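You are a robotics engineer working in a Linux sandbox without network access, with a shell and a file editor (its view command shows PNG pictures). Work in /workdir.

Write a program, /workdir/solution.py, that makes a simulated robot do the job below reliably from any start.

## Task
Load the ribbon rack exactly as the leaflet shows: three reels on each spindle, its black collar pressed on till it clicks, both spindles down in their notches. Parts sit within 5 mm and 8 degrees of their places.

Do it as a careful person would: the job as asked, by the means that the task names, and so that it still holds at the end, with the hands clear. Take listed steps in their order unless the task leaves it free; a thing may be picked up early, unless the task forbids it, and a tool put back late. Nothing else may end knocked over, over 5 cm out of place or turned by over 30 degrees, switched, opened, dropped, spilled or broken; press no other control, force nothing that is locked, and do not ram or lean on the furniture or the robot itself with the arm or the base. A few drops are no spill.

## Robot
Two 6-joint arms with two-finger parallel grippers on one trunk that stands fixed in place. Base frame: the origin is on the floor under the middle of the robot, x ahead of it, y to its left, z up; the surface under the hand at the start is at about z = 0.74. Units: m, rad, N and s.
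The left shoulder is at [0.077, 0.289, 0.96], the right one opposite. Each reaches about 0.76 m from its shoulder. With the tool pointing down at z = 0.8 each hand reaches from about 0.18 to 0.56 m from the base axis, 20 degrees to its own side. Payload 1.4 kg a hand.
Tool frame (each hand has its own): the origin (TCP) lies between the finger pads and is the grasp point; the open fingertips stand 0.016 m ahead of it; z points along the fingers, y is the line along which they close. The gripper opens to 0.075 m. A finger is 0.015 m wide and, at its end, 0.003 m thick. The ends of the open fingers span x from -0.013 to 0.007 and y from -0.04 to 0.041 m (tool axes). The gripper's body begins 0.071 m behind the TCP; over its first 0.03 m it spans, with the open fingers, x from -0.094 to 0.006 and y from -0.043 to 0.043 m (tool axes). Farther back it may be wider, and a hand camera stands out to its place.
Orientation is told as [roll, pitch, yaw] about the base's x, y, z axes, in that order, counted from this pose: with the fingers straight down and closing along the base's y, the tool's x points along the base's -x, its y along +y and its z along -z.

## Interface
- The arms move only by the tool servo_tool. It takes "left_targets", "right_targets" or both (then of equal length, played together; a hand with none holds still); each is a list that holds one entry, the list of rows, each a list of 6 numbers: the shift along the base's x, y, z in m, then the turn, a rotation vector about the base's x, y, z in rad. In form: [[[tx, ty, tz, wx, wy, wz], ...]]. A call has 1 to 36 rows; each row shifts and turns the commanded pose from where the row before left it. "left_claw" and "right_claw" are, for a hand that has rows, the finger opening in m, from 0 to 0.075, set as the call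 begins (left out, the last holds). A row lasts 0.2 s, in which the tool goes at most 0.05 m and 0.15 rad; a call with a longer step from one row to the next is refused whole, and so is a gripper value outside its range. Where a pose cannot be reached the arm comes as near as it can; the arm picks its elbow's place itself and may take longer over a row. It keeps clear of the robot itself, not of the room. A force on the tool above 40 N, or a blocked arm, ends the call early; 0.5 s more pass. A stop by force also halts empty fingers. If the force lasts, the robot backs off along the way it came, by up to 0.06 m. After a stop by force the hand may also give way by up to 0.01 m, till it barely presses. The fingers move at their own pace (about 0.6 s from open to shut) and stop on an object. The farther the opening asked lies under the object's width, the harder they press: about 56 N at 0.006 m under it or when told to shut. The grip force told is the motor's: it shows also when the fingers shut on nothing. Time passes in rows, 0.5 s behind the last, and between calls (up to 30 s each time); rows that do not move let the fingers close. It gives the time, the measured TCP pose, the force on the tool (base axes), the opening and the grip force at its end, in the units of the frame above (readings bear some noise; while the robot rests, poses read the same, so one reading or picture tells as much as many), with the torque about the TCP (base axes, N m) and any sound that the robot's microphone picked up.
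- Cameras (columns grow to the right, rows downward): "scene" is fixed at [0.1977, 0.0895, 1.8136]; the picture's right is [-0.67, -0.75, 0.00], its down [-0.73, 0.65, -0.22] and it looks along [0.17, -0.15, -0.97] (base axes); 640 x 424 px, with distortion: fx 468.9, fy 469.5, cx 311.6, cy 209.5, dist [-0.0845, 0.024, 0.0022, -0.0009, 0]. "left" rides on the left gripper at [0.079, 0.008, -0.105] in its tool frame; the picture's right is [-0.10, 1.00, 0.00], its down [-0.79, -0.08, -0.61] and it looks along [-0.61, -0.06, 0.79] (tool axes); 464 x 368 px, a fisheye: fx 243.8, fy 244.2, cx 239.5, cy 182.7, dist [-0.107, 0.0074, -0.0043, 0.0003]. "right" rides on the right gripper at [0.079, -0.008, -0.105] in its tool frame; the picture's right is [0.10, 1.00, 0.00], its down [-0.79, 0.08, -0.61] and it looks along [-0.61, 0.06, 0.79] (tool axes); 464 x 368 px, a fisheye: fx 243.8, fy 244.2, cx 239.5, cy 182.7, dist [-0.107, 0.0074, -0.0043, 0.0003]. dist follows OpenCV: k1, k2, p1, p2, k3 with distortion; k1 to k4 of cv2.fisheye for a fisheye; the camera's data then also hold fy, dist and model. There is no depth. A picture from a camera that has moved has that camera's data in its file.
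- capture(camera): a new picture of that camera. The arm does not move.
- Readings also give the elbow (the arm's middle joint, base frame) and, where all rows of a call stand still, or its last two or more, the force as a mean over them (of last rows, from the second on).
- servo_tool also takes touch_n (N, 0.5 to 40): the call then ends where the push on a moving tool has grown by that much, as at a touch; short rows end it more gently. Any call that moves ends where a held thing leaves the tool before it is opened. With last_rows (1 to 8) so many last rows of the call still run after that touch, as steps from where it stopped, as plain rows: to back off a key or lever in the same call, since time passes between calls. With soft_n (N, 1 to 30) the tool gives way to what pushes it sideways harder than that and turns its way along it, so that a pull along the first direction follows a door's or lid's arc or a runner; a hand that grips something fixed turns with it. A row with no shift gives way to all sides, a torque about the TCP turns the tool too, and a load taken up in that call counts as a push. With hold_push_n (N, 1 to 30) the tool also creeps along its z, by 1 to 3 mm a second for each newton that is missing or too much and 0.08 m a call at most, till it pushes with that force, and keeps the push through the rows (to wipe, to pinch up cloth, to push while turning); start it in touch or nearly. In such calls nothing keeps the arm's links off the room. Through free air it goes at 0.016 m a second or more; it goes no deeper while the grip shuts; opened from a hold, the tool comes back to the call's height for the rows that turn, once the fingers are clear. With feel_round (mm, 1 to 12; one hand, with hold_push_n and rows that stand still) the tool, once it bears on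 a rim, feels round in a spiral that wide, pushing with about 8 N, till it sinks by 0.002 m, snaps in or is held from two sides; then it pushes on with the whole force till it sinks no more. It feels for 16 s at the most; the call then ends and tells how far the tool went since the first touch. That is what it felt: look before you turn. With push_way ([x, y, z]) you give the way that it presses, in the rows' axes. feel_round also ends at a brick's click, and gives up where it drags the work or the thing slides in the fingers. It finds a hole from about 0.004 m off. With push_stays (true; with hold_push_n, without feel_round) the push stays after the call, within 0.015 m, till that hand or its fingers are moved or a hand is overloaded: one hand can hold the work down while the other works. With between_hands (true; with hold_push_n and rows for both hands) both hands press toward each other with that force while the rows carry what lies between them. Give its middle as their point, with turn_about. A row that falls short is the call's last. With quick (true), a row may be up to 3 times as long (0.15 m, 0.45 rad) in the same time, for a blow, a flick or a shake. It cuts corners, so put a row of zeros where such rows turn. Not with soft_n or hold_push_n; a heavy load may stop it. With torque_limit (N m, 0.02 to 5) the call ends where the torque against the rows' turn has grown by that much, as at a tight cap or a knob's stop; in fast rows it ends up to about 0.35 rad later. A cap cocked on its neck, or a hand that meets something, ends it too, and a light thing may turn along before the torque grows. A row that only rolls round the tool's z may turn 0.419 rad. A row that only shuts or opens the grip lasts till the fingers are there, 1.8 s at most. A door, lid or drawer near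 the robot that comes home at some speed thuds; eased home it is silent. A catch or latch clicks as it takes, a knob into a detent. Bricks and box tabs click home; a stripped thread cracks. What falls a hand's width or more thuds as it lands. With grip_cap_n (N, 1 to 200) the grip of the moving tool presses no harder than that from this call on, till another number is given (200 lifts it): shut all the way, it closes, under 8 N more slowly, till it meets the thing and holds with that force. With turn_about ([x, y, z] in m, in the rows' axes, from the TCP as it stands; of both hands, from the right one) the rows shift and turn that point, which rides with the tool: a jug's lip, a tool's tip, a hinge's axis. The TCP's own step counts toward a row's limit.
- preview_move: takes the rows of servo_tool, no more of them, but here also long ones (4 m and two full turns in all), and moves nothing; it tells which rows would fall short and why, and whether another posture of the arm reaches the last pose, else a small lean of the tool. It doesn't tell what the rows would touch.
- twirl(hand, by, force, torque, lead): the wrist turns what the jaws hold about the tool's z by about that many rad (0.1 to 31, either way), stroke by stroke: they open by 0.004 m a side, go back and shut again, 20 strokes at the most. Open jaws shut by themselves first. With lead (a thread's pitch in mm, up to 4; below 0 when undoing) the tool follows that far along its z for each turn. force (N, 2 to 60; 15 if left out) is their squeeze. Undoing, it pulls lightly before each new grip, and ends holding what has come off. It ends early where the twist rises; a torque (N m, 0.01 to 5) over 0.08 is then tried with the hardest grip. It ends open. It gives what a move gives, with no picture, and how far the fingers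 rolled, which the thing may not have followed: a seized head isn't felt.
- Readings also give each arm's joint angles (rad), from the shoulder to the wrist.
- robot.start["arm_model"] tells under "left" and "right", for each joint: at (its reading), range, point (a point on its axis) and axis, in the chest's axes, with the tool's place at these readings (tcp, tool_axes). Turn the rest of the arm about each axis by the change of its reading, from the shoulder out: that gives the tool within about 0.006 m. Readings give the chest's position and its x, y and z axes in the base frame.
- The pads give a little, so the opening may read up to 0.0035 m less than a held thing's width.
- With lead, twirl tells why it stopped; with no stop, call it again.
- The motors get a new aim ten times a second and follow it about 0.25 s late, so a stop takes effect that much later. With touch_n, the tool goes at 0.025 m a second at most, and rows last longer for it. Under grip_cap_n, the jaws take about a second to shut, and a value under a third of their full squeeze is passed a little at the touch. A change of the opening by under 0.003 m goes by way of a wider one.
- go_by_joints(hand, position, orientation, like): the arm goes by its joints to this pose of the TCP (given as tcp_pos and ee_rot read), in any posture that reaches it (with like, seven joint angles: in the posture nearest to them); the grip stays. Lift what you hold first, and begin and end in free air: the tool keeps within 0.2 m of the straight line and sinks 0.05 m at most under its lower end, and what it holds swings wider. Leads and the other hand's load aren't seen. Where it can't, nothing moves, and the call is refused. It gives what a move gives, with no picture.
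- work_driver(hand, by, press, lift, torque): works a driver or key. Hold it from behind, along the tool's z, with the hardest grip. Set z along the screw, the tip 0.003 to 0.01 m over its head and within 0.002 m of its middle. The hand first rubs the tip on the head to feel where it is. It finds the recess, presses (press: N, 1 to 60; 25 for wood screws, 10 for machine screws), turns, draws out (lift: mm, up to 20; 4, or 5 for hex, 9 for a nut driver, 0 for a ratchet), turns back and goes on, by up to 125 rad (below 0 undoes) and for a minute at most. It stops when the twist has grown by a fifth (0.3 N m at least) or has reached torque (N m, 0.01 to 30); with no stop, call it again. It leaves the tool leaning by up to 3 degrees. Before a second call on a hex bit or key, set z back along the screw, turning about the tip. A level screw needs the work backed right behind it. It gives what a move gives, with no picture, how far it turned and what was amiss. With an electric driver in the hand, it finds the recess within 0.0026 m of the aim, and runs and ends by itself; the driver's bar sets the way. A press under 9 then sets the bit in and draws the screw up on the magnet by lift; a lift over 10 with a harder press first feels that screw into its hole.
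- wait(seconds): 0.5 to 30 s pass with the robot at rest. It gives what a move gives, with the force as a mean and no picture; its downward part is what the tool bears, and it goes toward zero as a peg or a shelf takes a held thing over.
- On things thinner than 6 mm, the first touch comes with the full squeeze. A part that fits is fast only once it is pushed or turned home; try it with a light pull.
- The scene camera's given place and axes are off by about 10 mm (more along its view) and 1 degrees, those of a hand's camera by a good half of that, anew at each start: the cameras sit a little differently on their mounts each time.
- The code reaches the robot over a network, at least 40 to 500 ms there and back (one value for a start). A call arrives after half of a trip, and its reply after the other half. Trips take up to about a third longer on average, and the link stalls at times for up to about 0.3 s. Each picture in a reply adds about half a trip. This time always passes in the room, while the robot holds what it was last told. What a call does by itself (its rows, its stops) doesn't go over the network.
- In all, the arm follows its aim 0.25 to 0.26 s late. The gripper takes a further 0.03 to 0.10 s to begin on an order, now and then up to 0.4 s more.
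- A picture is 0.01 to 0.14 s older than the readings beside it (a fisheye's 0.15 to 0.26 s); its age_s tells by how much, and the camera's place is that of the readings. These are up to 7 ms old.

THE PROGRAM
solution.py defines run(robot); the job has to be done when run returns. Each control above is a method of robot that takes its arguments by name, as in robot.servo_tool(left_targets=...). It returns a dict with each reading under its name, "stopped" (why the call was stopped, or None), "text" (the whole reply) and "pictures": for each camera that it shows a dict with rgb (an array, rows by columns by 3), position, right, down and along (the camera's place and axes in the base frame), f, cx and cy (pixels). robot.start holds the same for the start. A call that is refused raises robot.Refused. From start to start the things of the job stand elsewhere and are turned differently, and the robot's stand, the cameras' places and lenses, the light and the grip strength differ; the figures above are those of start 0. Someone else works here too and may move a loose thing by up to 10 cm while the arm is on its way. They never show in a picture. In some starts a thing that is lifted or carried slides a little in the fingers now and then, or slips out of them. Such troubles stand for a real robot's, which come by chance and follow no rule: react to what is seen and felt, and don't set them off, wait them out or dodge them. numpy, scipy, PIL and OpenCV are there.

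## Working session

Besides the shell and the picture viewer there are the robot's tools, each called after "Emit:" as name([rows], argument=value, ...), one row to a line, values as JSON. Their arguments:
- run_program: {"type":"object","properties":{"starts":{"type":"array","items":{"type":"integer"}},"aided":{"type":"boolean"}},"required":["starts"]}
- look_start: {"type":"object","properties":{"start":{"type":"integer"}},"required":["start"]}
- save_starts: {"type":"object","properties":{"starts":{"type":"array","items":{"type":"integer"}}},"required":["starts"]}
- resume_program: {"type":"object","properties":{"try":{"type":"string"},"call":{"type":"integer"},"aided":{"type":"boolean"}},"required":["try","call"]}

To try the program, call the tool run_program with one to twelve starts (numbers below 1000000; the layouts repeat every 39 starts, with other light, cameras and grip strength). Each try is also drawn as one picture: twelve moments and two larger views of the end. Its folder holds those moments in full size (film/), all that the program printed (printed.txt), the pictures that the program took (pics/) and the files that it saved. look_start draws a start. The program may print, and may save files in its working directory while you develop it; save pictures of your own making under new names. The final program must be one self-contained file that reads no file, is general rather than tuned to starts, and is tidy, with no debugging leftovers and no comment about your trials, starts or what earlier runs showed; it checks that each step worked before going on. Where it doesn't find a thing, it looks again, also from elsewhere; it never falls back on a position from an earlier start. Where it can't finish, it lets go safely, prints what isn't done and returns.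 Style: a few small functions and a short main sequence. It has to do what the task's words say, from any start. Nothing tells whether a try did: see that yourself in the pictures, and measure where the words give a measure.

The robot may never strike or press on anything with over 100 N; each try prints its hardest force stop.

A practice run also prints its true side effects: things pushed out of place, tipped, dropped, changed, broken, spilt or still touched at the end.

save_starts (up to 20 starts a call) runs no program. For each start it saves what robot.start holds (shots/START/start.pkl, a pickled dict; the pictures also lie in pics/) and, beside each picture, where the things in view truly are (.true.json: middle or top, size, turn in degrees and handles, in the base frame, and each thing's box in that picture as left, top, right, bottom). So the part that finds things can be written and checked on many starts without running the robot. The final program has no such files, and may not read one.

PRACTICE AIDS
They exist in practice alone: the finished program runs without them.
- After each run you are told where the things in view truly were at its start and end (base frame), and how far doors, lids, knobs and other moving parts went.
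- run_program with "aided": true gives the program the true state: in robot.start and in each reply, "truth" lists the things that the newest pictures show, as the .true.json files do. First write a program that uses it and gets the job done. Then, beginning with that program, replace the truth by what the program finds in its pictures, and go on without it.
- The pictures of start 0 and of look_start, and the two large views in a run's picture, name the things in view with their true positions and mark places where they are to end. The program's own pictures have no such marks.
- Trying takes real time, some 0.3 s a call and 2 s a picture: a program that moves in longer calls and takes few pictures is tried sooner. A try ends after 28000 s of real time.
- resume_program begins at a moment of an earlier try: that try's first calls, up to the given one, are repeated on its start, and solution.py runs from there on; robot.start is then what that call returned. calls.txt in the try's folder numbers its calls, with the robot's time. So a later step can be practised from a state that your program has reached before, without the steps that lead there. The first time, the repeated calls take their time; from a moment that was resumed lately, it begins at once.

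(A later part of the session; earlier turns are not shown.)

```bash
cd /workdir; cut -c1-400 runs/012_start0/printed.txt | sed -n '12,30p'
```

```text
19     hover [ 1.  -1.  31.5] lag [ 2.4  0.9 -0.3] F [0.9 1.5 0. ]
21     hover [ 1.7 -0.6 22.9] lag [ 0.3  0.4 -3. ] F [-0.7 -0.5  0.5]
the right tool went since the first touch: [0.0143, 0.0038, -0.0026]
22     felt 3.6s [24.1  5.7 17. ] lag [0. 0. 0.] F [5.6 1.4 6.4]
23     up [16.8  3.8 16.3] lag [ 5.8  1.3 13.4] F [1.7 0.1 0.5]
25     hover [-16.9  -2.5  24.6] lag [20.8  5.3 19.6] F [-3.7 -0.3 -0.7]
27     hover [-14.7  -1.9  14. ] lag [20.9  5.  20.3] F [-4.7 -0.9 -0.1]
the right tool went since the first touch: [0.0143, 0.0039, -0.005]
28     felt 4.6s [ 5.8  2.8 -2.4] lag [0. 0. 0.] F [3.1 0.9 7.1]
29     up [-21.1  -2.9   7.1] lag [21.1  3.5 22.7] F [-0.6 -0.2 -3.4]
31     hover [-10.5  -5.7  27.5] lag [19.5  2.6 19.2] F [-6.3 -0.1 -0.5]
33     hover [-12.1  -5.5  16.3] lag [20.8  3.3 18.4] F [-5.8 -1.4 -0.3]
the right tool went since the first touch: [0.0151, 0.0079, -0.0229]
stopped in row 1 (right hand): it sank and bears again, or is held from two sides; the commanded pose is now the measured one
34     felt 9.4s [  9.5   5.8 -34.3] lag [0. 0. 0.] F [ 0.6 -0.1 -0.8]
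35     up [ 3.7  4.  23.3] lag [4.5 1.3 6.6] F [ 0.   0.3 -1.6]
37     hover [-3.1  0.4 29.2] lag [5.2 0.6 5.7] F [-0.5 -0.1 -0.3]
39     hover [-2.5  0.5 20. ] lag [4.4 1.5 1.6] F [-7.2 -2.1 -0.4]
the right tool went since the first touch: [0.0009, 0.0001, 0.0]
```

```bash
cd /workdir && wc -l src/*.py dev/*.py
```

```text
   117 src/01_geometry.py
   146 src/02_view.py
   128 src/03_board.py
    66 src/04_gripper.py
    66 src/05_parts.py
   191 src/06_arm.py
    45 src/07_plan.py
    37 dev/armerr.py
     6 dev/build.py
    32 dev/cam.py
    11 dev/common.py
    47 dev/edge.py
    20 dev/fake.py
    23 dev/fing.py
    40 dev/fit0.py
    41 dev/fit1.py
    25 dev/harness.py
    51 dev/ik.py
    25 dev/kin.py
   759 dev/lib.py
    19 dev/meas.py
    16 dev/mont.py
    30 dev/rackfit.py
    24 dev/rec.py
    19 dev/show.py
    12 dev/t_arm.py
    14 dev/t_fit.py
    22 dev/t_mount.py
    16 dev/t_mount2.py
    17 dev/x1.py
    19 dev/x2.py
    30 dev/x3.py
    58 dev/x4.py
    86 dev/x5.py
    86 dev/x6.py
    72 dev/x_base.py
  2416 total
```

```bash
cd /workdir && cat src/01_geometry.py src/02_view.py src/03_board.py
```

```text
"""Load the ribbon rack: fill each spindle in a socket of the board, then lay it in its notches.

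All places are in the board's frame: origin in the middle of the mat, x away from the
robot, y to the left, z up. Every hand picture is matched to the board, which tells
where that hand truly is; parts are then measured by fitting their outlines.
"""
import cv2
import numpy as np
from scipy.spatial import ConvexHull
from scipy.spatial.transform import Rotation

X, Y, Z = np.eye(3)
DEG = np.pi / 180


class Setback(Exception):
    """A step did not work; the scene has to be looked at afresh."""


# ---------------------------------------------------------------- poses and solids

def pose(place=(0, 0, 0), turn=(0, 0, 0)):
    """4x4 pose from a place and a rotation vector. Like its kin below, it also takes stacks."""
    place, turn = np.broadcast_arrays(place, turn)
    matrix = np.tile(np.eye(4), turn.shape[:-1] + (1, 1))
    matrix.reshape(-1, 4, 4)[:, :3, :3] = Rotation.from_rotvec(1.0 * turn.reshape(-1, 3)).as_matrix()
    matrix[..., :3, 3] = place
    return matrix


def inverse(frame):
    return np.linalg.inv(frame)


def apply(frame, points):
    result = np.atleast_2d(points) @ frame[..., :3, :3].swapaxes(-1, -2) + frame[..., None, :3, 3]
    return result if np.ndim(points) > 1 else result[..., 0, :]


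def moved(frame, step):
    """The frame shifted by step[:3] and turned about its own origin by step[3:]."""
    result = pose(turn=step[..., 3:]) @ frame
    result[..., :3, 3] = frame[..., :3, 3] + step[..., :3]
    return result


def step_between(start, goal):
    """The step that moves start onto goal."""
    turn = Rotation.from_matrix(goal[..., :3, :3] @ start[..., :3, :3].swapaxes(-1, -2))
    return np.concatenate([goal[..., :3, 3] - start[..., :3, 3], turn.as_rotvec()], -1)


def norm(vectors):
    return np.linalg.norm(vectors, axis=-1)


def unit(vectors):
    return vectors / (norm(vectors)[..., None] + 1e-12)


def angle(a, b):
    return np.arccos(np.clip(unit(a) @ unit(b), -1, 1))


def pointed(frame, axis):
    """The frame turned the shortest way till its z lies along the axis."""
    about = unit(np.cross(frame[:3, 2], axis) + 1e-9 * frame[:3, 0])
    return moved(frame, np.r_[0, 0, 0, about * angle(frame[:3, 2], axis)])


def mesh(*axes):
    return np.stack(np.meshgrid(*axes, indexing='ij'), -1).reshape(-1, len(axes))


def ring(count):
    turn = np.arange(count) * 2 * np.pi / count
    return np.c_[np.cos(turn), np.sin(turn), np.zeros(count)]


def hull(points):
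    """A convex solid, as the planes (normal, offset) that bound it."""
    return np.unique(ConvexHull(points).equations.round(6), axis=0)


def cylinder(low, high, radius):
    return hull(np.vstack([ring(16) * radius + low * Z, ring(16) * radius + high * Z]))


def placed(frame, solids):
    back = inverse(frame)
    return [solid @ back for solid in solids]


def stacked(solids):
    return np.vstack(solids), np.cumsum([0] + [len(solid) for solid in solids[:-1]])


def distances(points, solids):
    """How far each point lies outside the nearest solid; negative inside."""
    planes, firsts = stacked(solids)
    heights = planes[:, :3] @ points.T + planes[:, 3:]
    return np.maximum.reduceat(heights, firsts).min(0)


def hidden(points, eye, solids):
    """Which points have a solid between them and the eye."""
    if not solids or not len(points):
        return np.zeros(len(points), bool)
    planes, firsts = stacked(solids)
    height = (planes[:, :3] @ eye + planes[:, 3] + 0.0003)[:, None]
    rate = planes[:, :3] @ (points - eye).T + 1e-12
    crossing = -height / rate
    enter = np.maximum.reduceat(np.where(rate < 0, crossing, 0), firsts)
    leave = np.minimum.reduceat(np.where(rate > 0, crossing, 1), firsts)
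    return (enter < leave).any(0)


# ---------------------------------------------------------------- pictures and edges

# What grows toward the marked side of an edge, as weights of red, green and blue.
BRIGHTER, BLUER, ANY_CHANGE = np.ones(3) / 3, np.array([-1., 0, 1]), np.zeros(3)
BRIGHT_LINE = np.full(3, np.inf)


class View:
    """A picture and the camera that took it."""

    def __init__(self, picture):
        self.rgb = cv2.GaussianBlur(picture['rgb'].astype(np.float32), (0, 0), 0.6)
        self.focal = np.array([picture['f'], picture['fy']])
        self.centre = np.array([picture['cx'], picture['cy']])
        self.dist, self.fisheye = picture['dist'], picture['model'] == 'fisheye'
        axes = np.array([picture['right'], picture['down'], picture['along']]).T
        self.pose = pose(picture['position'], Rotation.from_matrix(axes).as_rotvec())
        self.usable = np.zeros(self.rgb.shape[:2], np.float32)
        self.usable[2:-2, 2:-2] = 1
        if self.fisheye:
            rows, columns = np.indices(self.usable.shape)
            self.usable[np.hypot(columns - self.centre[0], rows - self.centre[1]) > 228] = 0

    @property
    def eye(self):
        return self.pose[:3, 3]

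    def project(self, points):
        local, k = (points - self.eye) @ self.pose[:3, :3], self.dist
        if self.fisheye:
            off_axis = norm(local[..., :2]) + 1e-12
            theta = np.minimum(np.arctan2(off_axis, local[..., 2]), 1.4)
            radius = theta * np.polyval([k[3], k[2], k[1], k[0], 1], theta ** 2)
            return local[..., :2] * (radius / off_axis)[..., None] * self.focal + self.centre
        flat = np.clip(local[..., :2] / np.maximum(local[..., 2:], 1e-3), -1.2, 1.2)
        r2 = (flat ** 2).sum(-1, keepdims=True)
        gain = 1 + r2 * (k[0] + r2 * k[1]) + 2 * (flat @ [k[3], k[2]])[..., None]
        return (flat * gain + r2 * [k[3], k[2]]) * self.focal + self.centre

    def sees(self, points, solids=()):
        seen = sample(self.usable, self.project(points)) > 0.99
        seen[seen] = ~hidden(points[seen], self.eye, solids)
        return seen


def sample(image, pixels):
    """The image's values at these pixels; zero outside it."""
    flat = pixels.reshape(-1, 2).astype(np.float32)
    padded = np.pad(flat, ((0, 1024 - len(flat) % 1024), (0, 0))).reshape(-1, 1024, 2)
    values = cv2.remap(image, padded, None, cv2.INTER_LINEAR).reshape(-1, *image.shape[2:])
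    return values[:len(flat)].reshape(pixels.shape[:-1] + image.shape[2:])


def edge_marks(points, along, side, cue):
    """Marks along an edge: place, direction, a side of it and what to expect there."""
    return np.stack(np.broadcast_arrays(points, along, side, cue), 1).astype(float)


def line_marks(start, end, side, cue, spacing=0.004):
    start, end = np.array(start, float), np.array(end, float)
    count = max(1, int(norm(end - start) / spacing))
    points = start + np.outer((np.arange(count) + 0.5) / count, end - start)
    return edge_marks(points, unit(end - start), side, cue)


def circle_marks(height, radius, cue):
    """Marks round the z axis; the cue tells what grows outward."""
    out = ring(int(np.clip(radius * 2500, 16, 56)))
    return edge_marks(out * radius + height * Z, np.cross(Z, out), out, cue)


def placed_marks(frame, marks):
    result = marks.copy()
    result[:, :3] = marks[:, :3] @ frame[:3, :3].T
    result[:, 0] += frame[:3, 3]
    return result


def find_edges(view, marks, reach):
    """Search across each mark. Gives the pixel found, the way across and its contrast."""
    pixel = view.project(marks[:, 0])
    along = unit(view.project(marks[:, 0] + 1e-4 * marks[:, 1]) - pixel)
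    across = along[:, ::-1] * [-1, 1]
    side = view.project(marks[:, 0] + 1e-4 * marks[:, 2]) - pixel
    across *= np.where((side * across).sum(1, keepdims=True) < 0, -1, 1)
    offsets = np.arange(-reach - 2.5, reach + 2.6, 0.5)
    scan = pixel[:, None] + across[:, None] * offsets[:, None]
    thin = np.isinf(marks[:, 3, :1])
    smear = (along * np.where(thin, 1.5, 0.5))[:, None]
    colour = sum(sample(view.rgb, scan + smear * k) for k in range(-2, 3)) + 40
    colour /= colour.mean(1, keepdims=True)
    change = colour[:, 6:-2] - colour[:, 2:-6]
    cue = np.where(thin, 0, marks[:, 3])[:, None]
    contrast = np.where(cue.any(2), (change * cue).sum(2), norm(change) / 1.7)
    grey = colour.mean(2)
    crest = grey[:, 4:-4] - 0.75 * np.maximum(grey[:, :-8], grey[:, 8:]) \
        - 0.25 * np.minimum(grey[:, :-8], grey[:, 8:])
    contrast = np.where(thin, 6 * crest, contrast)
    usable = sample(view.usable, scan) > 0.99
    usable = usable[:, :-8] & usable[:, 8:]
    before, here, after = contrast[:, :-2], contrast[:, 1:-1], contrast[:, 2:]
    peak = (here >= before) & (here > after) & usable[:, :-2] & usable[:, 2:]
    offsets = offsets[5:-5]
    best = np.arange(len(marks)), (peak * here * np.exp(-0.5 * (offsets / reach) ** 2)).argmax(1)
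    fine = 0.25 * (before - after)[best] / np.minimum((before - 2 * here + after)[best], -1e-9)
    found = pixel + across * (offsets[best[1]] + np.clip(fine, -0.5, 0.5))[:, None]
    return found, across, (peak * here)[best]


def fit(views, marks_in, start, about, spread, reaches):
    """Move a model from its start pose till its marks lie on the pictures' edges.

    marks_in(view, pose) gives the marks in sight. The spread is how far the model may be
    off, along and round the axes of the frame `about`. Gives the pose, how many marks
    found their edge and how many there were.
    """
    step, current, hits, total = np.zeros(6), start, 0, 0
    firmness = np.diag(1 / np.array(spread) ** 2)
    for reach in reaches:
        matches, total, back = [], 0, inverse(current)
        for view in views:
            marks = marks_in(view, current)
            total += len(marks)
            if len(marks):
                found, across, contrast = find_edges(view, marks, reach)
                trust = np.clip((contrast - 0.04) / 0.06, 0, 1)
                matches.append((view, apply(back, marks[:, 0]), found, across, trust))
        for _ in range(4):
            normal, pull, hits = firmness.copy(), -firmness @ step, 0
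            pivot = about @ pose(step[:3])
            for view, points, found, across, trust in matches:
                points = apply(current, points)
                pixel = view.project(points)
                miss = ((found - pixel) * across).sum(1)
                slope = np.stack([((view.project(points + 1e-5 * axis) - pixel) * across).sum(1)
                                  for axis in about[:3, :3].T], 1) * 1e5
                slope = np.c_[slope, np.cross(apply(inverse(pivot), points), slope)]
                weight = trust / (1 + (miss / max(reach / 2, 0.8)) ** 2) ** 2 / max(reach / 3, 0.7) ** 2
                normal += slope.T @ (slope * weight[:, None])
                pull += slope.T @ (miss * weight)
                hits += ((abs(miss) < 0.8) & (trust > 0.3)).sum()
            step = step + np.linalg.solve(normal, pull)
            current = about @ pose(step[:3], step[3:]) @ inverse(about) @ start
    return current, hits, total


# ---------------------------------------------------------------- the board and the rack

MAT = np.array([0.1437, 0.3337])                 # half sizes
TABLE, MAT_OVER_FLOOR = -0.009, 0.749
SOCKETS, SOCKET_TOP = (np.array([0, -0.135, 0]), np.array([0, 0.135, 0])), 0.019
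NOTCHES = (np.array([-0.02, 0, 0.0555]), np.array([0.06, 0, 0.0815]))   # the spindles' axes
RACK_FOOT = (-0.062, 0.102), (-0.062, 0.062), (0, 0.0145)
POST_FACES = 0.0481, 0.0573


def post_outline(notch):
    """One half of a post, as (x from the notch, z) from its foot to the notch's floor."""
    top = notch[2] + 0.013
    return [(0.026, RACK_FOOT[2][1]), (0.016, top), (0.0073, top),
            (0.0047, top - 0.004), (0.0047, notch[2] - 0.004), (0, notch[2] - 0.004)]


def post_corners():
    """For each half post, its outline on the inner and on the outer face."""
    return [np.array([[(notch[0] + half * x, side * y, z) for x, z in post_outline(notch)]
                      for y in POST_FACES])
            for notch in NOTCHES for half in (-1, 1) for side in (-1, 1)]


def rack_solids():
    solids = [hull(mesh(*RACK_FOOT))]
    for corners in post_corners():
        solids.append(hull(corners[:, :5].reshape(-1, 3)))
        foot = corners[:, 5] * [1, 1, 0] + RACK_FOOT[2][1] * Z
        solids.append(hull(np.vstack([corners[:, [0, 4, 5]].reshape(-1, 3), foot])))
    return solids + [placed(pose(socket), [cylinder(0, SOCKET_TOP, 0.02)])[0] for socket in SOCKETS]


def mat_marks():
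    corners = np.c_[MAT * [[1, 1], [1, -1], [-1, -1], [-1, 1]], np.zeros(4)]
    return np.vstack([line_marks(a, b, -(a + b), BLUER, 0.006)
                      for a, b in zip(corners, np.roll(corners, 1, 0))])


def grid_marks():
    lines = [((x, -0.33, 0), (x, 0.33, 0), X) for x in np.arange(0.1314, -0.14, -0.0254)]
    lines += [((-0.14, y, 0), (0.14, y, 0), Y) for y in np.arange(0.3213, -0.33, -0.0254)]
    return np.vstack([line_marks(*line, BRIGHT_LINE, 0.008) for line in lines])


def rack_marks():
    marks = [placed_marks(pose(socket), circle_marks(SOCKET_TOP, 0.0045, BRIGHTER)) for socket in SOCKETS]
    for corners in post_corners():
        marks += [line_marks(a, b, Y, ANY_CHANGE) for face in corners for a, b in zip(face[:2], face[1:3])]
        marks += [line_marks(face[3], face[4], Y, ANY_CHANGE) for face in corners]
        marks += [line_marks(*corners[:, k], X, ANY_CHANGE) for k in (1, 2)]
    return np.vstack(marks)


def foot_marks(eye):
    """The outline of the rack's foot against the mat, as seen from the eye."""
    (x0, x1), (y0, y1), (low, high) = RACK_FOOT
    corners = np.array([(x0, y0, 0), (x1, y0, 0), (x1, y1, 0), (x0, y1, 0)])
    marks = []
    for a, b in zip(corners, np.roll(corners, -1, 0)):
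        out = np.cross(b - a, Z)
        height = Z * (low if (eye - a) @ out > 0 else high)
        marks.append(line_marks(a + height, b + height, out, BLUER, 0.005))
    return np.vstack(marks)


GROUND = [np.array([[0, 0, 1, -TABLE]]), hull(mesh((-0.151, 0.151), (-0.341, 0.341), (-0.1, 0)))]
RACK, MAT_MARKS, GRID_MARKS, RACK_MARKS = rack_solids(), mat_marks(), grid_marks(), rack_marks()


def blueness(view):
    logs = np.log(cv2.GaussianBlur(view.rgb, (0, 0), 1.5) + 10)
    return logs[..., 2] - logs[..., 0]


def mat_likeness(view, blue, boards):
    """For each guess of the board's pose, how much bluer its mat looks than what borders it."""
    inner, outer = (MAT_MARKS[::6, 0] + unit(MAT_MARKS[::6, 2]) * reach for reach in (0.015, -0.015))
    inner = np.vstack([inner, mesh([-0.08, 0.02, 0.12], [-0.09, 0.09], [0])])
    outer = np.vstack([outer, mesh([-0.045, 0.02, 0.085], [-0.03, 0.03], [0.014])])
    pixels = [view.project(apply(boards, points)) for points in (inner, outer)]
    both = (sample(view.usable, pixels[0]) > 0.99) & (sample(view.usable, pixels[1]) > 0.99)
    rise = np.clip(sample(blue, pixels[0]) - sample(blue, pixels[1]), -0.4, 0.4)
    return (rise * both).sum(1)


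def find_board(views):
    """The board's rough pose in the robot's base frame."""
    blues = [blueness(view) for view in views]
    best = np.array([0.45, 0, 0])
    for reach, count in ((np.array([0.24, 0.3, 1.1]), 23), (np.array([0.03, 0.03, 0.1]), 9)):
        guesses = best + mesh(*[np.linspace(-1, 1, count)] * 3) * reach
        boards = pose(guesses * [1, 1, 0] + MAT_OVER_FLOOR * Z, guesses * Z)
        score = sum(mat_likeness(view, blue, boards) for view, blue in zip(views, blues))
        best = guesses[score.argmax()]
    return boards[score.argmax()]


def localise(view, solids, rough):
    """Correct the view's pose by matching the board. Tells whether that worked."""
    def outline(view, board):
        marks = np.vstack([MAT_MARKS, foot_marks(apply(inverse(board), view.eye))])
        return in_sight(marks, board)

    def everything(view, board):
        near = GRID_MARKS[norm(GRID_MARKS[:, 0] - view.eye) < min(0.36, 3.5 * view.eye[2])]
        return np.vstack([outline(view, board), in_sight(np.vstack([near, RACK_MARKS]), board)])

    def in_sight(marks, board):
        marks = marks[~hidden(marks[:, 0], apply(inverse(board), view.eye), RACK + solids)]
        marks = placed_marks(board, marks)
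        return marks[view.sees(marks[:, 0])]

    board, about = np.eye(4), pose(view.eye + 0.1 * view.pose[:3, 2])
    if rough:
        turns = mesh(*[np.arange(-10, 11, 2) * DEG] * 3)
        boards = pose(view.eye, turns) @ pose(-view.eye)
        board = boards[mat_likeness(view, blueness(view), boards).argmax()]
        board = fit([view], outline, board, about, [0.02] * 3 + [0.05] * 3, (20, 12, 8))[0]
    board = fit([view], outline, board, about, [0.002] * 3 + [0.01] * 3, (6, 3))[0]
    board, hits, total = fit([view], everything, board, about, [0.002] * 3 + [0.01] * 3, (4, 2, 2))
    view.quality = hits, total
    if hits < max(60, 0.35 * total):
        return False
    view.pose = inverse(board) @ view.pose
    return True
```

```bash
cd /workdir && cat src/04_gripper.py src/05_parts.py src/06_arm.py src/07_plan.py
```

```text
# ---------------------------------------------------------------- the gripper, in its tool frame

WIDE_OPEN = 0.075
FAR_EDGE = np.array([(4.4, 15), (-4.4, 13.7), (-11.2, 8.8), (-17.7, 1.5), (-33, -16.3),
                     (-46, -29), (-94, -56)]) / 1000             # of a finger's inner face: x, z
RIDGE = np.array([(2.6, 14), (3.9, 7.5), (5.5, -0.3), (7, -10), (8.3, -15), (13, -27),
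                  (24.8, -56)]) / 1000                           # of its back: thickness, z


def subdivided(corners, spacing):
    return np.vstack([np.linspace(a, b, int(norm(b - a) / spacing) + 1, endpoint=False)
                      for a, b in zip(corners, corners[1:])] + [corners[-1]])


def finger_edges(opening, side):
    """The two edges of a finger that the hand's camera sees against the background."""
    far = np.insert(FAR_EDGE, 1, side * opening / 2, axis=1)
    ridge = np.c_[np.full(len(RIDGE), 0.006), side * (opening / 2 + RIDGE[:, 0]), RIDGE[:, 1]]
    return far, ridge


def mask_gripper(view, opening):
    """Rule out the pixels that show the gripper. The view is in the tool frame."""
    body = np.array([(0.006, y, -0.057) for y in (-0.07, 0.07)] + [(0.006, y, -0.12) for y in (0.07, -0.07)])
    outlines = [body]
    for side in (-1, 1):
        far, ridge = finger_edges(opening, side)
        outlines.append(np.vstack([ridge[::-1], far, (0.006, side * opening / 2, -0.06)]))
    for outline in outlines:
        pixels = [view.project(subdivided(outline, 0.005)).round().astype(np.int32)]
        cv2.fillPoly(view.usable, pixels, 0)
        cv2.polylines(view.usable, pixels, True, 0, 6)


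def true_mount(pictures, mount):
    """The camera's pose on its hand, from how the open fingers look in these pictures."""
    view = View(dict(pictures[0], rgb=np.max([picture['rgb'] for picture in pictures], axis=0)))
    view.pose, marks = mount, []
    for side in (-1, 1):
        far, ridge = finger_edges(WIDE_OPEN, side)
        marks += [line_marks(a, b, Z - X, BRIGHTER, 0.002) for a, b in zip(far[:5], far[1:6])]
        marks += [line_marks(a, b, side * Y, BRIGHTER, 0.002) for a, b in zip(ridge, ridge[1:])]
    marks = np.vstack(marks)
    shifts = mesh(*[np.linspace(-0.016, 0.016, 17)] * 3)
    grey = np.log(cv2.GaussianBlur(view.rgb.mean(2), (0, 0), 1.5) + 10)
    outside, inside = (sample(grey, view.project(marks[:, 0] + reach * marks[:, 2] + shifts[:, None]))
                       for reach in (0.002, -0.002))
    shift = shifts[np.clip(outside - inside, -0.8, 0.8).sum(1).argmax()]
    fingers, hits, total = fit([view], lambda _, frame: placed_marks(frame, marks), pose(shift),
                               np.eye(4), [0.005] * 3 + [0.004] * 3, (6, 3, 2))
    return inverse(fingers) @ mount if hits > 0.5 * total else None


def gripper_balls(opening):
    """Balls (x, y, z, radius) that stand for the gripper and its camera."""
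    balls = [(*place, 0.018) for place in mesh(np.linspace(-0.08, -0.008, 4), [-0.029, 0, 0.029], [-0.083])]
    balls += [(-0.044, 0, -0.12, 0.05), (-0.044, 0, -0.17, 0.045),
              (0.02, 0, -0.125, 0.02), (0.05, 0, -0.12, 0.02), (0.079, 0, -0.106, 0.024)]
    for z in (0.016, 0.009, 0, -0.01, -0.02, -0.032, -0.044, -0.056):
        far = np.interp(-z, -FAR_EDGE[1:, 1] - 0.001, FAR_EDGE[1:, 0])
        thickness = np.interp(-z, -RIDGE[:, 1], RIDGE[:, 0])
        balls += [(x, side * (opening / 2 + out), z, 0) for side in (-1, 1) for out in (0, thickness)
                  for x in np.linspace(far, 0.006, 2 + int((0.006 - far) / 0.012))]
    return np.array(balls)


# ---------------------------------------------------------------- the parts

# Each shape is a pile of cylinders (low, high, radius) on the part's z axis.
SHAPES = {'spindle': [(0, 0.019, 0.004), (0.019, 0.0295, 0.0155), (0.0295, 0.097, 0.0049),
                      (0.097, 0.1275, 0.004)],
          'reel': [(0, 0.022, 0.0267)],
          'collar': [(0, 0.012, 0.016)]}
FACE_RINGS = {'spindle': [], 'collar': [(0.0043, BRIGHTER)],
              'reel': [(0.0055, BRIGHTER), (0.009, -BRIGHTER), (0.0243, BRIGHTER)]}
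SOLIDS = {kind: [cylinder(*piece) for piece in shape] for kind, shape in SHAPES.items()}


def outline_marks(kind, eye):
    """The edges that a part may show to an eye, both in the part's frame."""
    marks = []
    for low, high, radius in SHAPES[kind]:
        cue = -BRIGHTER if kind == 'reel' else ANY_CHANGE
        for height in (low, high):
            marks.append(circle_marks(height, radius, cue))
            marks += [circle_marks(height, *face_ring) for face_ring in FACE_RINGS[kind]]
        if kind != 'reel' and norm(eye[:2]) > radius:
            for turn in np.arctan2(eye[1], eye[0]) + np.arccos(radius / norm(eye[:2])) * np.array([-1, 1]):
                out = np.array([np.cos(turn), np.sin(turn), 0])
                marks.append(line_marks(out * radius + low * Z, out * radius + high * Z, out, cue, 0.0025))
    return np.vstack(marks)


class Part:
    """A spindle, reel or collar. A spindle carries its load along."""

    def __init__(self, name, place):
        self.name, self.pose, self.load = name, place, []
        self.kind = name if name in SHAPES else 'reel'
        self.height = SHAPES[self.kind][-1][1]

    def pieces(self, frame):
        """The kinds and poses of the part and of all that is on it."""
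        pieces, level = [(self.kind, frame)], SHAPES['spindle'][1][1]
        for part in self.load:
            pieces.append((part.kind, frame @ pose(level * Z)))
            level += part.height
        return pieces

    def solids(self, frame=None):
        pieces = self.pieces(self.pose if frame is None else frame)
        return [solid for kind, place in pieces for solid in placed(place, SOLIDS[kind])]

    def measure(self, views, solids, spread, reaches=(8, 4, 2)):
        """Fit the part to the pictures. Gives its pose and the share of its edges that fit."""
        def marks_in(view, frame):
            marks = np.vstack([placed_marks(place, outline_marks(kind, apply(inverse(place), view.eye)))
                               for kind, place in self.pieces(frame)])
            return marks[view.sees(marks[:, 0], solids + self.solids(frame))]

        about = self.pose @ pose(self.height / 2 * Z)
        frame, hits, total = fit(views, marks_in, self.pose, about, spread, reaches)
        return frame, hits / max(total, 60)

    def balls(self, frame):
        """Balls (x, y, z, radius) that stand for the part."""
        points = [apply(place, ring(12) * radius + height * Z)
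                  for kind, place in self.pieces(frame) for low, high, radius in SHAPES[kind]
                  for height in np.linspace(low, high, 2 + int((high - low) / 0.03))]
        return np.pad(np.vstack(points), ((0, 0), (0, 1)))


# ---------------------------------------------------------------- the arms

DOWN = pose(turn=np.pi * Y)                      # the tool with its fingers straight down
TOOL_IN_WRIST = DOWN @ pose((0.044, 0, 0.1663))
JOINT_RANGE = np.array([(-2.58, 3.02), (-1.536, 2.059), (0.45, 3.054),
                        (-1.536, 1.536), (0.3, 2.84), (-2.059, 2.059)])
# How far a pose may be off its reading, by cause: each joint's offset, four joints' sag,
# a shift of the whole arm, and a shift and turn within the hand.
ERROR_SPREAD = np.r_[[0.04] * 6, [0.05] * 4, [0.015] * 3, [0.002] * 3, [0.01] * 3]


def chain(side, joints):
    """For these joint angles: the tool's pose, and each joint's place and axis."""
    links = [((0.06, 0.3 * side, 0.96), -side * Z, 0), ((0.02, 0, 0), Y, 0),
             ((0, 0, 0.264), Y, 90), ((0.245, 0, 0.06), Y, 90),
             ((0, 0, -0.074), side * X, 90), ((0, 0, 0), side * Z, 0)]
    frame, places, axes = np.eye(4), [], []
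    for k, (offset, axis, zero) in enumerate(links):
        frame = frame @ pose(offset, (joints[..., k, None] - zero * DEG) * axis)
        places.append(frame[..., :3, 3])
        axes.append(frame[..., :3, :3] @ axis)
    return frame @ TOOL_IN_WRIST, np.stack(places, -2), np.stack(axes, -2)


def joint_angles(side, tool):
    """The joint angles for a pose of the tool. Out of reach, the elbow comes out straight."""
    x, y, z = np.moveaxis((tool @ inverse(TOOL_IN_WRIST))[..., :3, 3] - (0.06, 0.3 * side, 0.96), -1, 0)
    heading = np.arctan2(y, x)
    local = pose(turn=-heading[..., None] * Z) @ tool
    pitch = np.arctan2(-local[..., 2, 2], local[..., 0, 2])
    out, up = np.hypot(x, y) - 0.02 - 0.074 * np.cos(pitch), z + 0.074 * np.sin(pitch)
    upper, lower, span = 0.264, np.hypot(0.245, 0.06), np.hypot(out, up)

    def corner(a, b, opposite):
        return np.arccos(np.clip((a * a + b * b - opposite ** 2) / (2 * a * b), -1, 1))

    shoulder = np.arctan2(out, up) - corner(upper, span, lower)
    elbow = np.pi - corner(upper, lower, span) + np.arctan2(0.06, 0.245)
    local = pose(turn=(np.pi / 2 - pitch)[..., None] * Y) @ local
    return np.stack([-side * heading, shoulder, elbow, pitch + np.pi / 2 - shoulder - elbow,
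                     np.pi / 2 + side * np.arcsin(np.clip(local[..., 1, 2], -1, 1)),
                     side * np.arctan2(-local[..., 0, 1], -local[..., 0, 0])], -1)


def leeway(joints):
    """How far the nearest joint is from the end of its range."""
    return np.minimum(joints - JOINT_RANGE[:, 0], JOINT_RANGE[:, 1] - joints).min(-1)


def error_effects(side, joints):
    """The step by which each cause of error moves the tool."""
    tool, places, axes = chain(side, joints)
    turns = np.concatenate([np.cross(axes, tool[..., None, :3, 3] - places), axes], -1)
    hand = apply(tool, (-0.04, 0, -0.11))[..., None, :]
    weights = np.concatenate([places[..., 2:5, :], hand], -2)
    loads = [(np.cross(Z, weights[..., k:, :] - places[..., k + 1, None, :])
              * axes[..., k + 1, None, :]).sum((-1, -2)) for k in range(4)]
    own = tool[..., :3, :3].swapaxes(-1, -2)
    none = np.zeros_like(own)
    rigid = np.block([[none + np.eye(3), none], [own, none], [none, own]])
    return np.concatenate([turns, turns[..., 1:5, :] * np.stack(loads, -1)[..., None], rigid], -2)


class Arm:
    """One arm. It learns from its pictures how its true pose differs from its readings."""

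    def __init__(self, cell, name):
        self.cell, self.name, self.side = cell, name, 1 if name == 'left' else -1
        self.mount = inverse(self.reading) @ View(cell.state['pictures'][name]).pose
        self.errors, self.lessons = np.zeros(len(ERROR_SPREAD)), []
        self.aim = self.reading                  # the commanded pose
        self.held, self.hold = None, None        # the part in the hand and its pose there

    def sensor(self, name):
        return np.array(self.cell.state[f'{self.name}_{name}'])

    @property
    def reading(self):
        turn = Rotation.from_euler('xyz', self.sensor('ee_rot')).as_rotvec()
        return pose(self.sensor('tcp_pos'), turn) @ DOWN

    @property
    def joints(self):
        return joint_angles(self.side, self.reading)

    @property
    def tool(self):
        return self.true_pose(self.joints)

    def true_pose(self, joints):
        error = self.errors @ error_effects(self.side, joints)
        return inverse(self.cell.board) @ moved(chain(self.side, joints)[0], error)

    def solve(self, goals):
        """The joint readings at which the tool truly has these poses."""
        goals = self.cell.board @ goals
        joints = joint_angles(self.side, goals)
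        for _ in range(4):
            joints = joint_angles(self.side, moved(goals, -self.errors @ error_effects(self.side, joints)))
        return joints

    def learn(self, tool):
        """Take in where the tool truly is. The newest lesson counts most."""
        noise = np.repeat([0.001, 0.004], 3)
        error = step_between(self.reading, self.cell.board @ tool)
        self.lessons.append(np.c_[error_effects(self.side, self.joints).T, error] / noise[:, None])
        rows = np.vstack(self.lessons + [10 * self.lessons[-1]])
        effects, errors = rows[:, :-1], rows[:, -1]
        self.errors = np.linalg.solve(effects.T @ effects + np.diag(ERROR_SPREAD ** -2), effects.T @ errors)

    def gaps(self, joints, solids, opening, loaded=False):
        """How far the arm, and with `loaded` its part, stays from the solids in each posture."""
        balls = gripper_balls(opening)
        if loaded:
            balls = np.vstack([balls, self.held.balls(self.hold)])
        links = apply(inverse(self.cell.board), np.linspace(*chain(self.side, joints)[1].swapaxes(0, 1)[2:4], 5))
        points = np.concatenate([apply(self.true_pose(joints), balls[:, :3]), links.swapaxes(0, 1)], 1)
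        radii = np.r_[balls[:, 3], [0.045] * 5]
        return np.array([(distances(group, solids) - radii).min() for group in points])

    def command(self, aims, opening=None, **options):
        """Lead the commanded pose through these poses, one a row. Gives the robot's reply."""
        if opening is not None:
            options[f'{self.name}_claw'] = float(opening)
        for first in range(0, len(aims), 36):
            batch = np.array([self.aim, *aims[first:first + 36]])
            options[f'{self.name}_targets'] = [step_between(batch[:-1], batch[1:]).tolist()]
            self.cell.state = self.cell.robot.servo_tool(**options)
            if self.cell.state['stopped']:
                self.aim = self.reading
                raise Setback(f'the {self.name} arm was stopped')
            self.aim = batch[-1]
        return self.cell.state

    def glide(self, goal, pace=0.015):
        """Go straight to a pose near by."""
        joints = self.solve(goal)
        if leeway(joints) < 0:
            raise Setback(f'the {self.name} arm does not reach')
        step = step_between(self.aim, chain(self.side, joints)[0])
        count = 1 + int(max(norm(step[:3]) / pace, norm(step[3:]) / 0.08))
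        self.command(moved(self.aim, np.outer(np.arange(1, count + 1) / count, step)))

    def travel(self, goal):
        """Go to these joint angles by the clearest of several ways, high over the table."""
        ends, solids = np.array([self.joints, goal]), self.cell.solids(without=[self.held]) + GROUND
        opening, loaded = self.sensor('opening'), self.held is not None
        tools = self.true_pose(ends)
        inward = unit((apply(inverse(self.cell.board), (0.06, 0.3 * self.side, 0)) - tools[:, :3, 3]) * [1, 1, 0])
        ways = [subdivided(ends, 0.04)]
        for height, back in mesh([0.12, 0.17, 0.22, 0.27], [0, 0.06, 0.12]):
            raised = pose(np.maximum(height - tools[:, 2:3, 3], 0) * Z + back * inward) @ tools
            corners = np.clip(self.solve(raised), *(JOINT_RANGE + [0.1, -0.1]).T)
            ways.append(subdivided(np.array([ends[0], *corners, ends[1]]), 0.04))
        gaps = [self.gaps(way, solids, opening, loaded) for way in ways]

        def risk(k):
            places = self.true_pose(ways[k])[:, :3, 3]
            across = np.r_[0, norm(np.diff(places[:, :2], axis=0))]
            low = np.maximum(0.16 + (self.held.height if loaded else 0) / 2 - places[:, 2], 0)
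            return 0.01 * len(ways[k]) + (np.maximum(1 - gaps[k] / 0.03, 0) ** 3).sum() + 60 * across @ low

        best = min(range(len(ways)), key=risk)
        if gaps[best].min() < min(0.002, *gaps[best][[0, -1]] - 0.002):
            raise Setback(f'the {self.name} arm has no clear way')
        poses = chain(self.side, ways[best])[0]
        steps = step_between(poses[:-1], poses[1:])
        pace = np.clip(0.6 * gaps[best][1:], 0.012, 0.04)
        clock = np.cumsum(np.r_[0, np.maximum(norm(steps[:, :3]) / pace, norm(steps[:, 3:]) / pace / 3)])
        ticks = np.linspace(0, clock[-1], 2 + int(clock[-1]))
        self.command(chain(self.side, np.array([np.interp(ticks, clock, q) for q in ways[best].T]).T)[0])

    def grip(self, opening, force=200):
        self.command([self.aim], opening, grip_cap_n=force)

    def picture(self):
        return self.cell.robot.capture(camera=self.name)['pictures'][self.name]

    def look(self, picture=None):
        """Take a picture and learn from it where the hand is."""
        view = View(picture or self.picture())
        view.pose = self.mount
        mask_gripper(view, self.sensor('opening'))
        view.pose = self.tool @ self.mount
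        if self.held:
            self.held.pose = self.tool @ self.hold
        if localise(view, self.cell.solids(fixed=False), rough=not self.lessons):
            self.learn(view.pose @ inverse(self.mount))
        return view


# ---------------------------------------------------------------- choosing grips

# For each kind: the point between the pads that meets the part's axis, the heights on
# that axis to grip at (best first), the hand's leans from it and the opening to come with.
GRIPS = {'reel': ((-0.001, 0, 0.015), (0.005, 0.009), range(-20, 51, 10), 0.075),
         'collar': ((-0.001, 0, 0.015), (0.0035, 0.006), range(-30, 51, 10), 0.05),
         'spindle': ((-0.002, 0, 0.008), (0.07, 0.055), range(-80, 81, 10), 0.04),
         'loaded': ((-0.006, 0, 0.002), (0.064, 0.074), range(-60, 61, 5), 0.068)}
YAWS = pose(turn=np.arange(0, 360, 15)[:, None] * DEG * Z)
RISE = 0.035                                     # a part is lifted and lowered straight this far


def grip_style(part):
    return GRIPS['loaded' if part.load else part.kind]


def standoff(tools, distance):
    """Poses up and back from these, from which an open hand comes in."""
    return pose(distance * unit(Z - tools[..., :3, 2])) @ tools


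def stance_costs(arm, part, frame, grips, solids, rise=RISE):
    """How awkward it is to take or leave the part at this pose, for each pose of the tool on it."""
    tools, opening = (frame @ grips).reshape(-1, 4, 4), grip_style(part)[3]
    joints = arm.solve(np.array([tools, standoff(tools, 0.025), standoff(tools, 0.055), pose(rise * Z) @ tools]))
    slack, costs = leeway(joints).min(0), np.full(len(tools), np.inf)
    good = np.flatnonzero((slack > 0.08) & (tools[:, 2, 2] < -0.3))
    if len(good):
        gap = np.min([arm.gaps(stage[good], solids, opening) for stage in joints], 0)
        own = arm.gaps(joints[0, good], part.solids(frame), opening)
        ground = arm.gaps(joints[0, good], GROUND, opening)
        costs[good] = np.where((gap > 0.003) & (own > 0.002) & (ground > 0.001), 0, np.inf) \
            + 4 * np.maximum(1 - gap / 0.02, 0) ** 2 + 2 * np.maximum(1 - slack[good] / 0.35, 0) ** 2 \
            + 0.15 * abs(joints[0, good, 5]) + 0.5 * (1 + tools[good, 2, 2])
    return costs.reshape(grips.shape[:-2])


def grip_choices(part):
    """Poses of the tool in the part's frame, by height, lean and yaw; and what each costs."""
    pad, heights, leans, _ = grip_style(part)
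    choices = mesh(heights, np.array(leans) * DEG)
    upright = pose(choices[:, :1] * Z, -choices[:, 1:] * Y) @ DOWN @ pose(-np.array(pad))
    return YAWS @ upright[:, None], 0.5 * (choices[:, 0] != heights[0]) + 2 * (choices[:, 1] - 10 * DEG) ** 2
```

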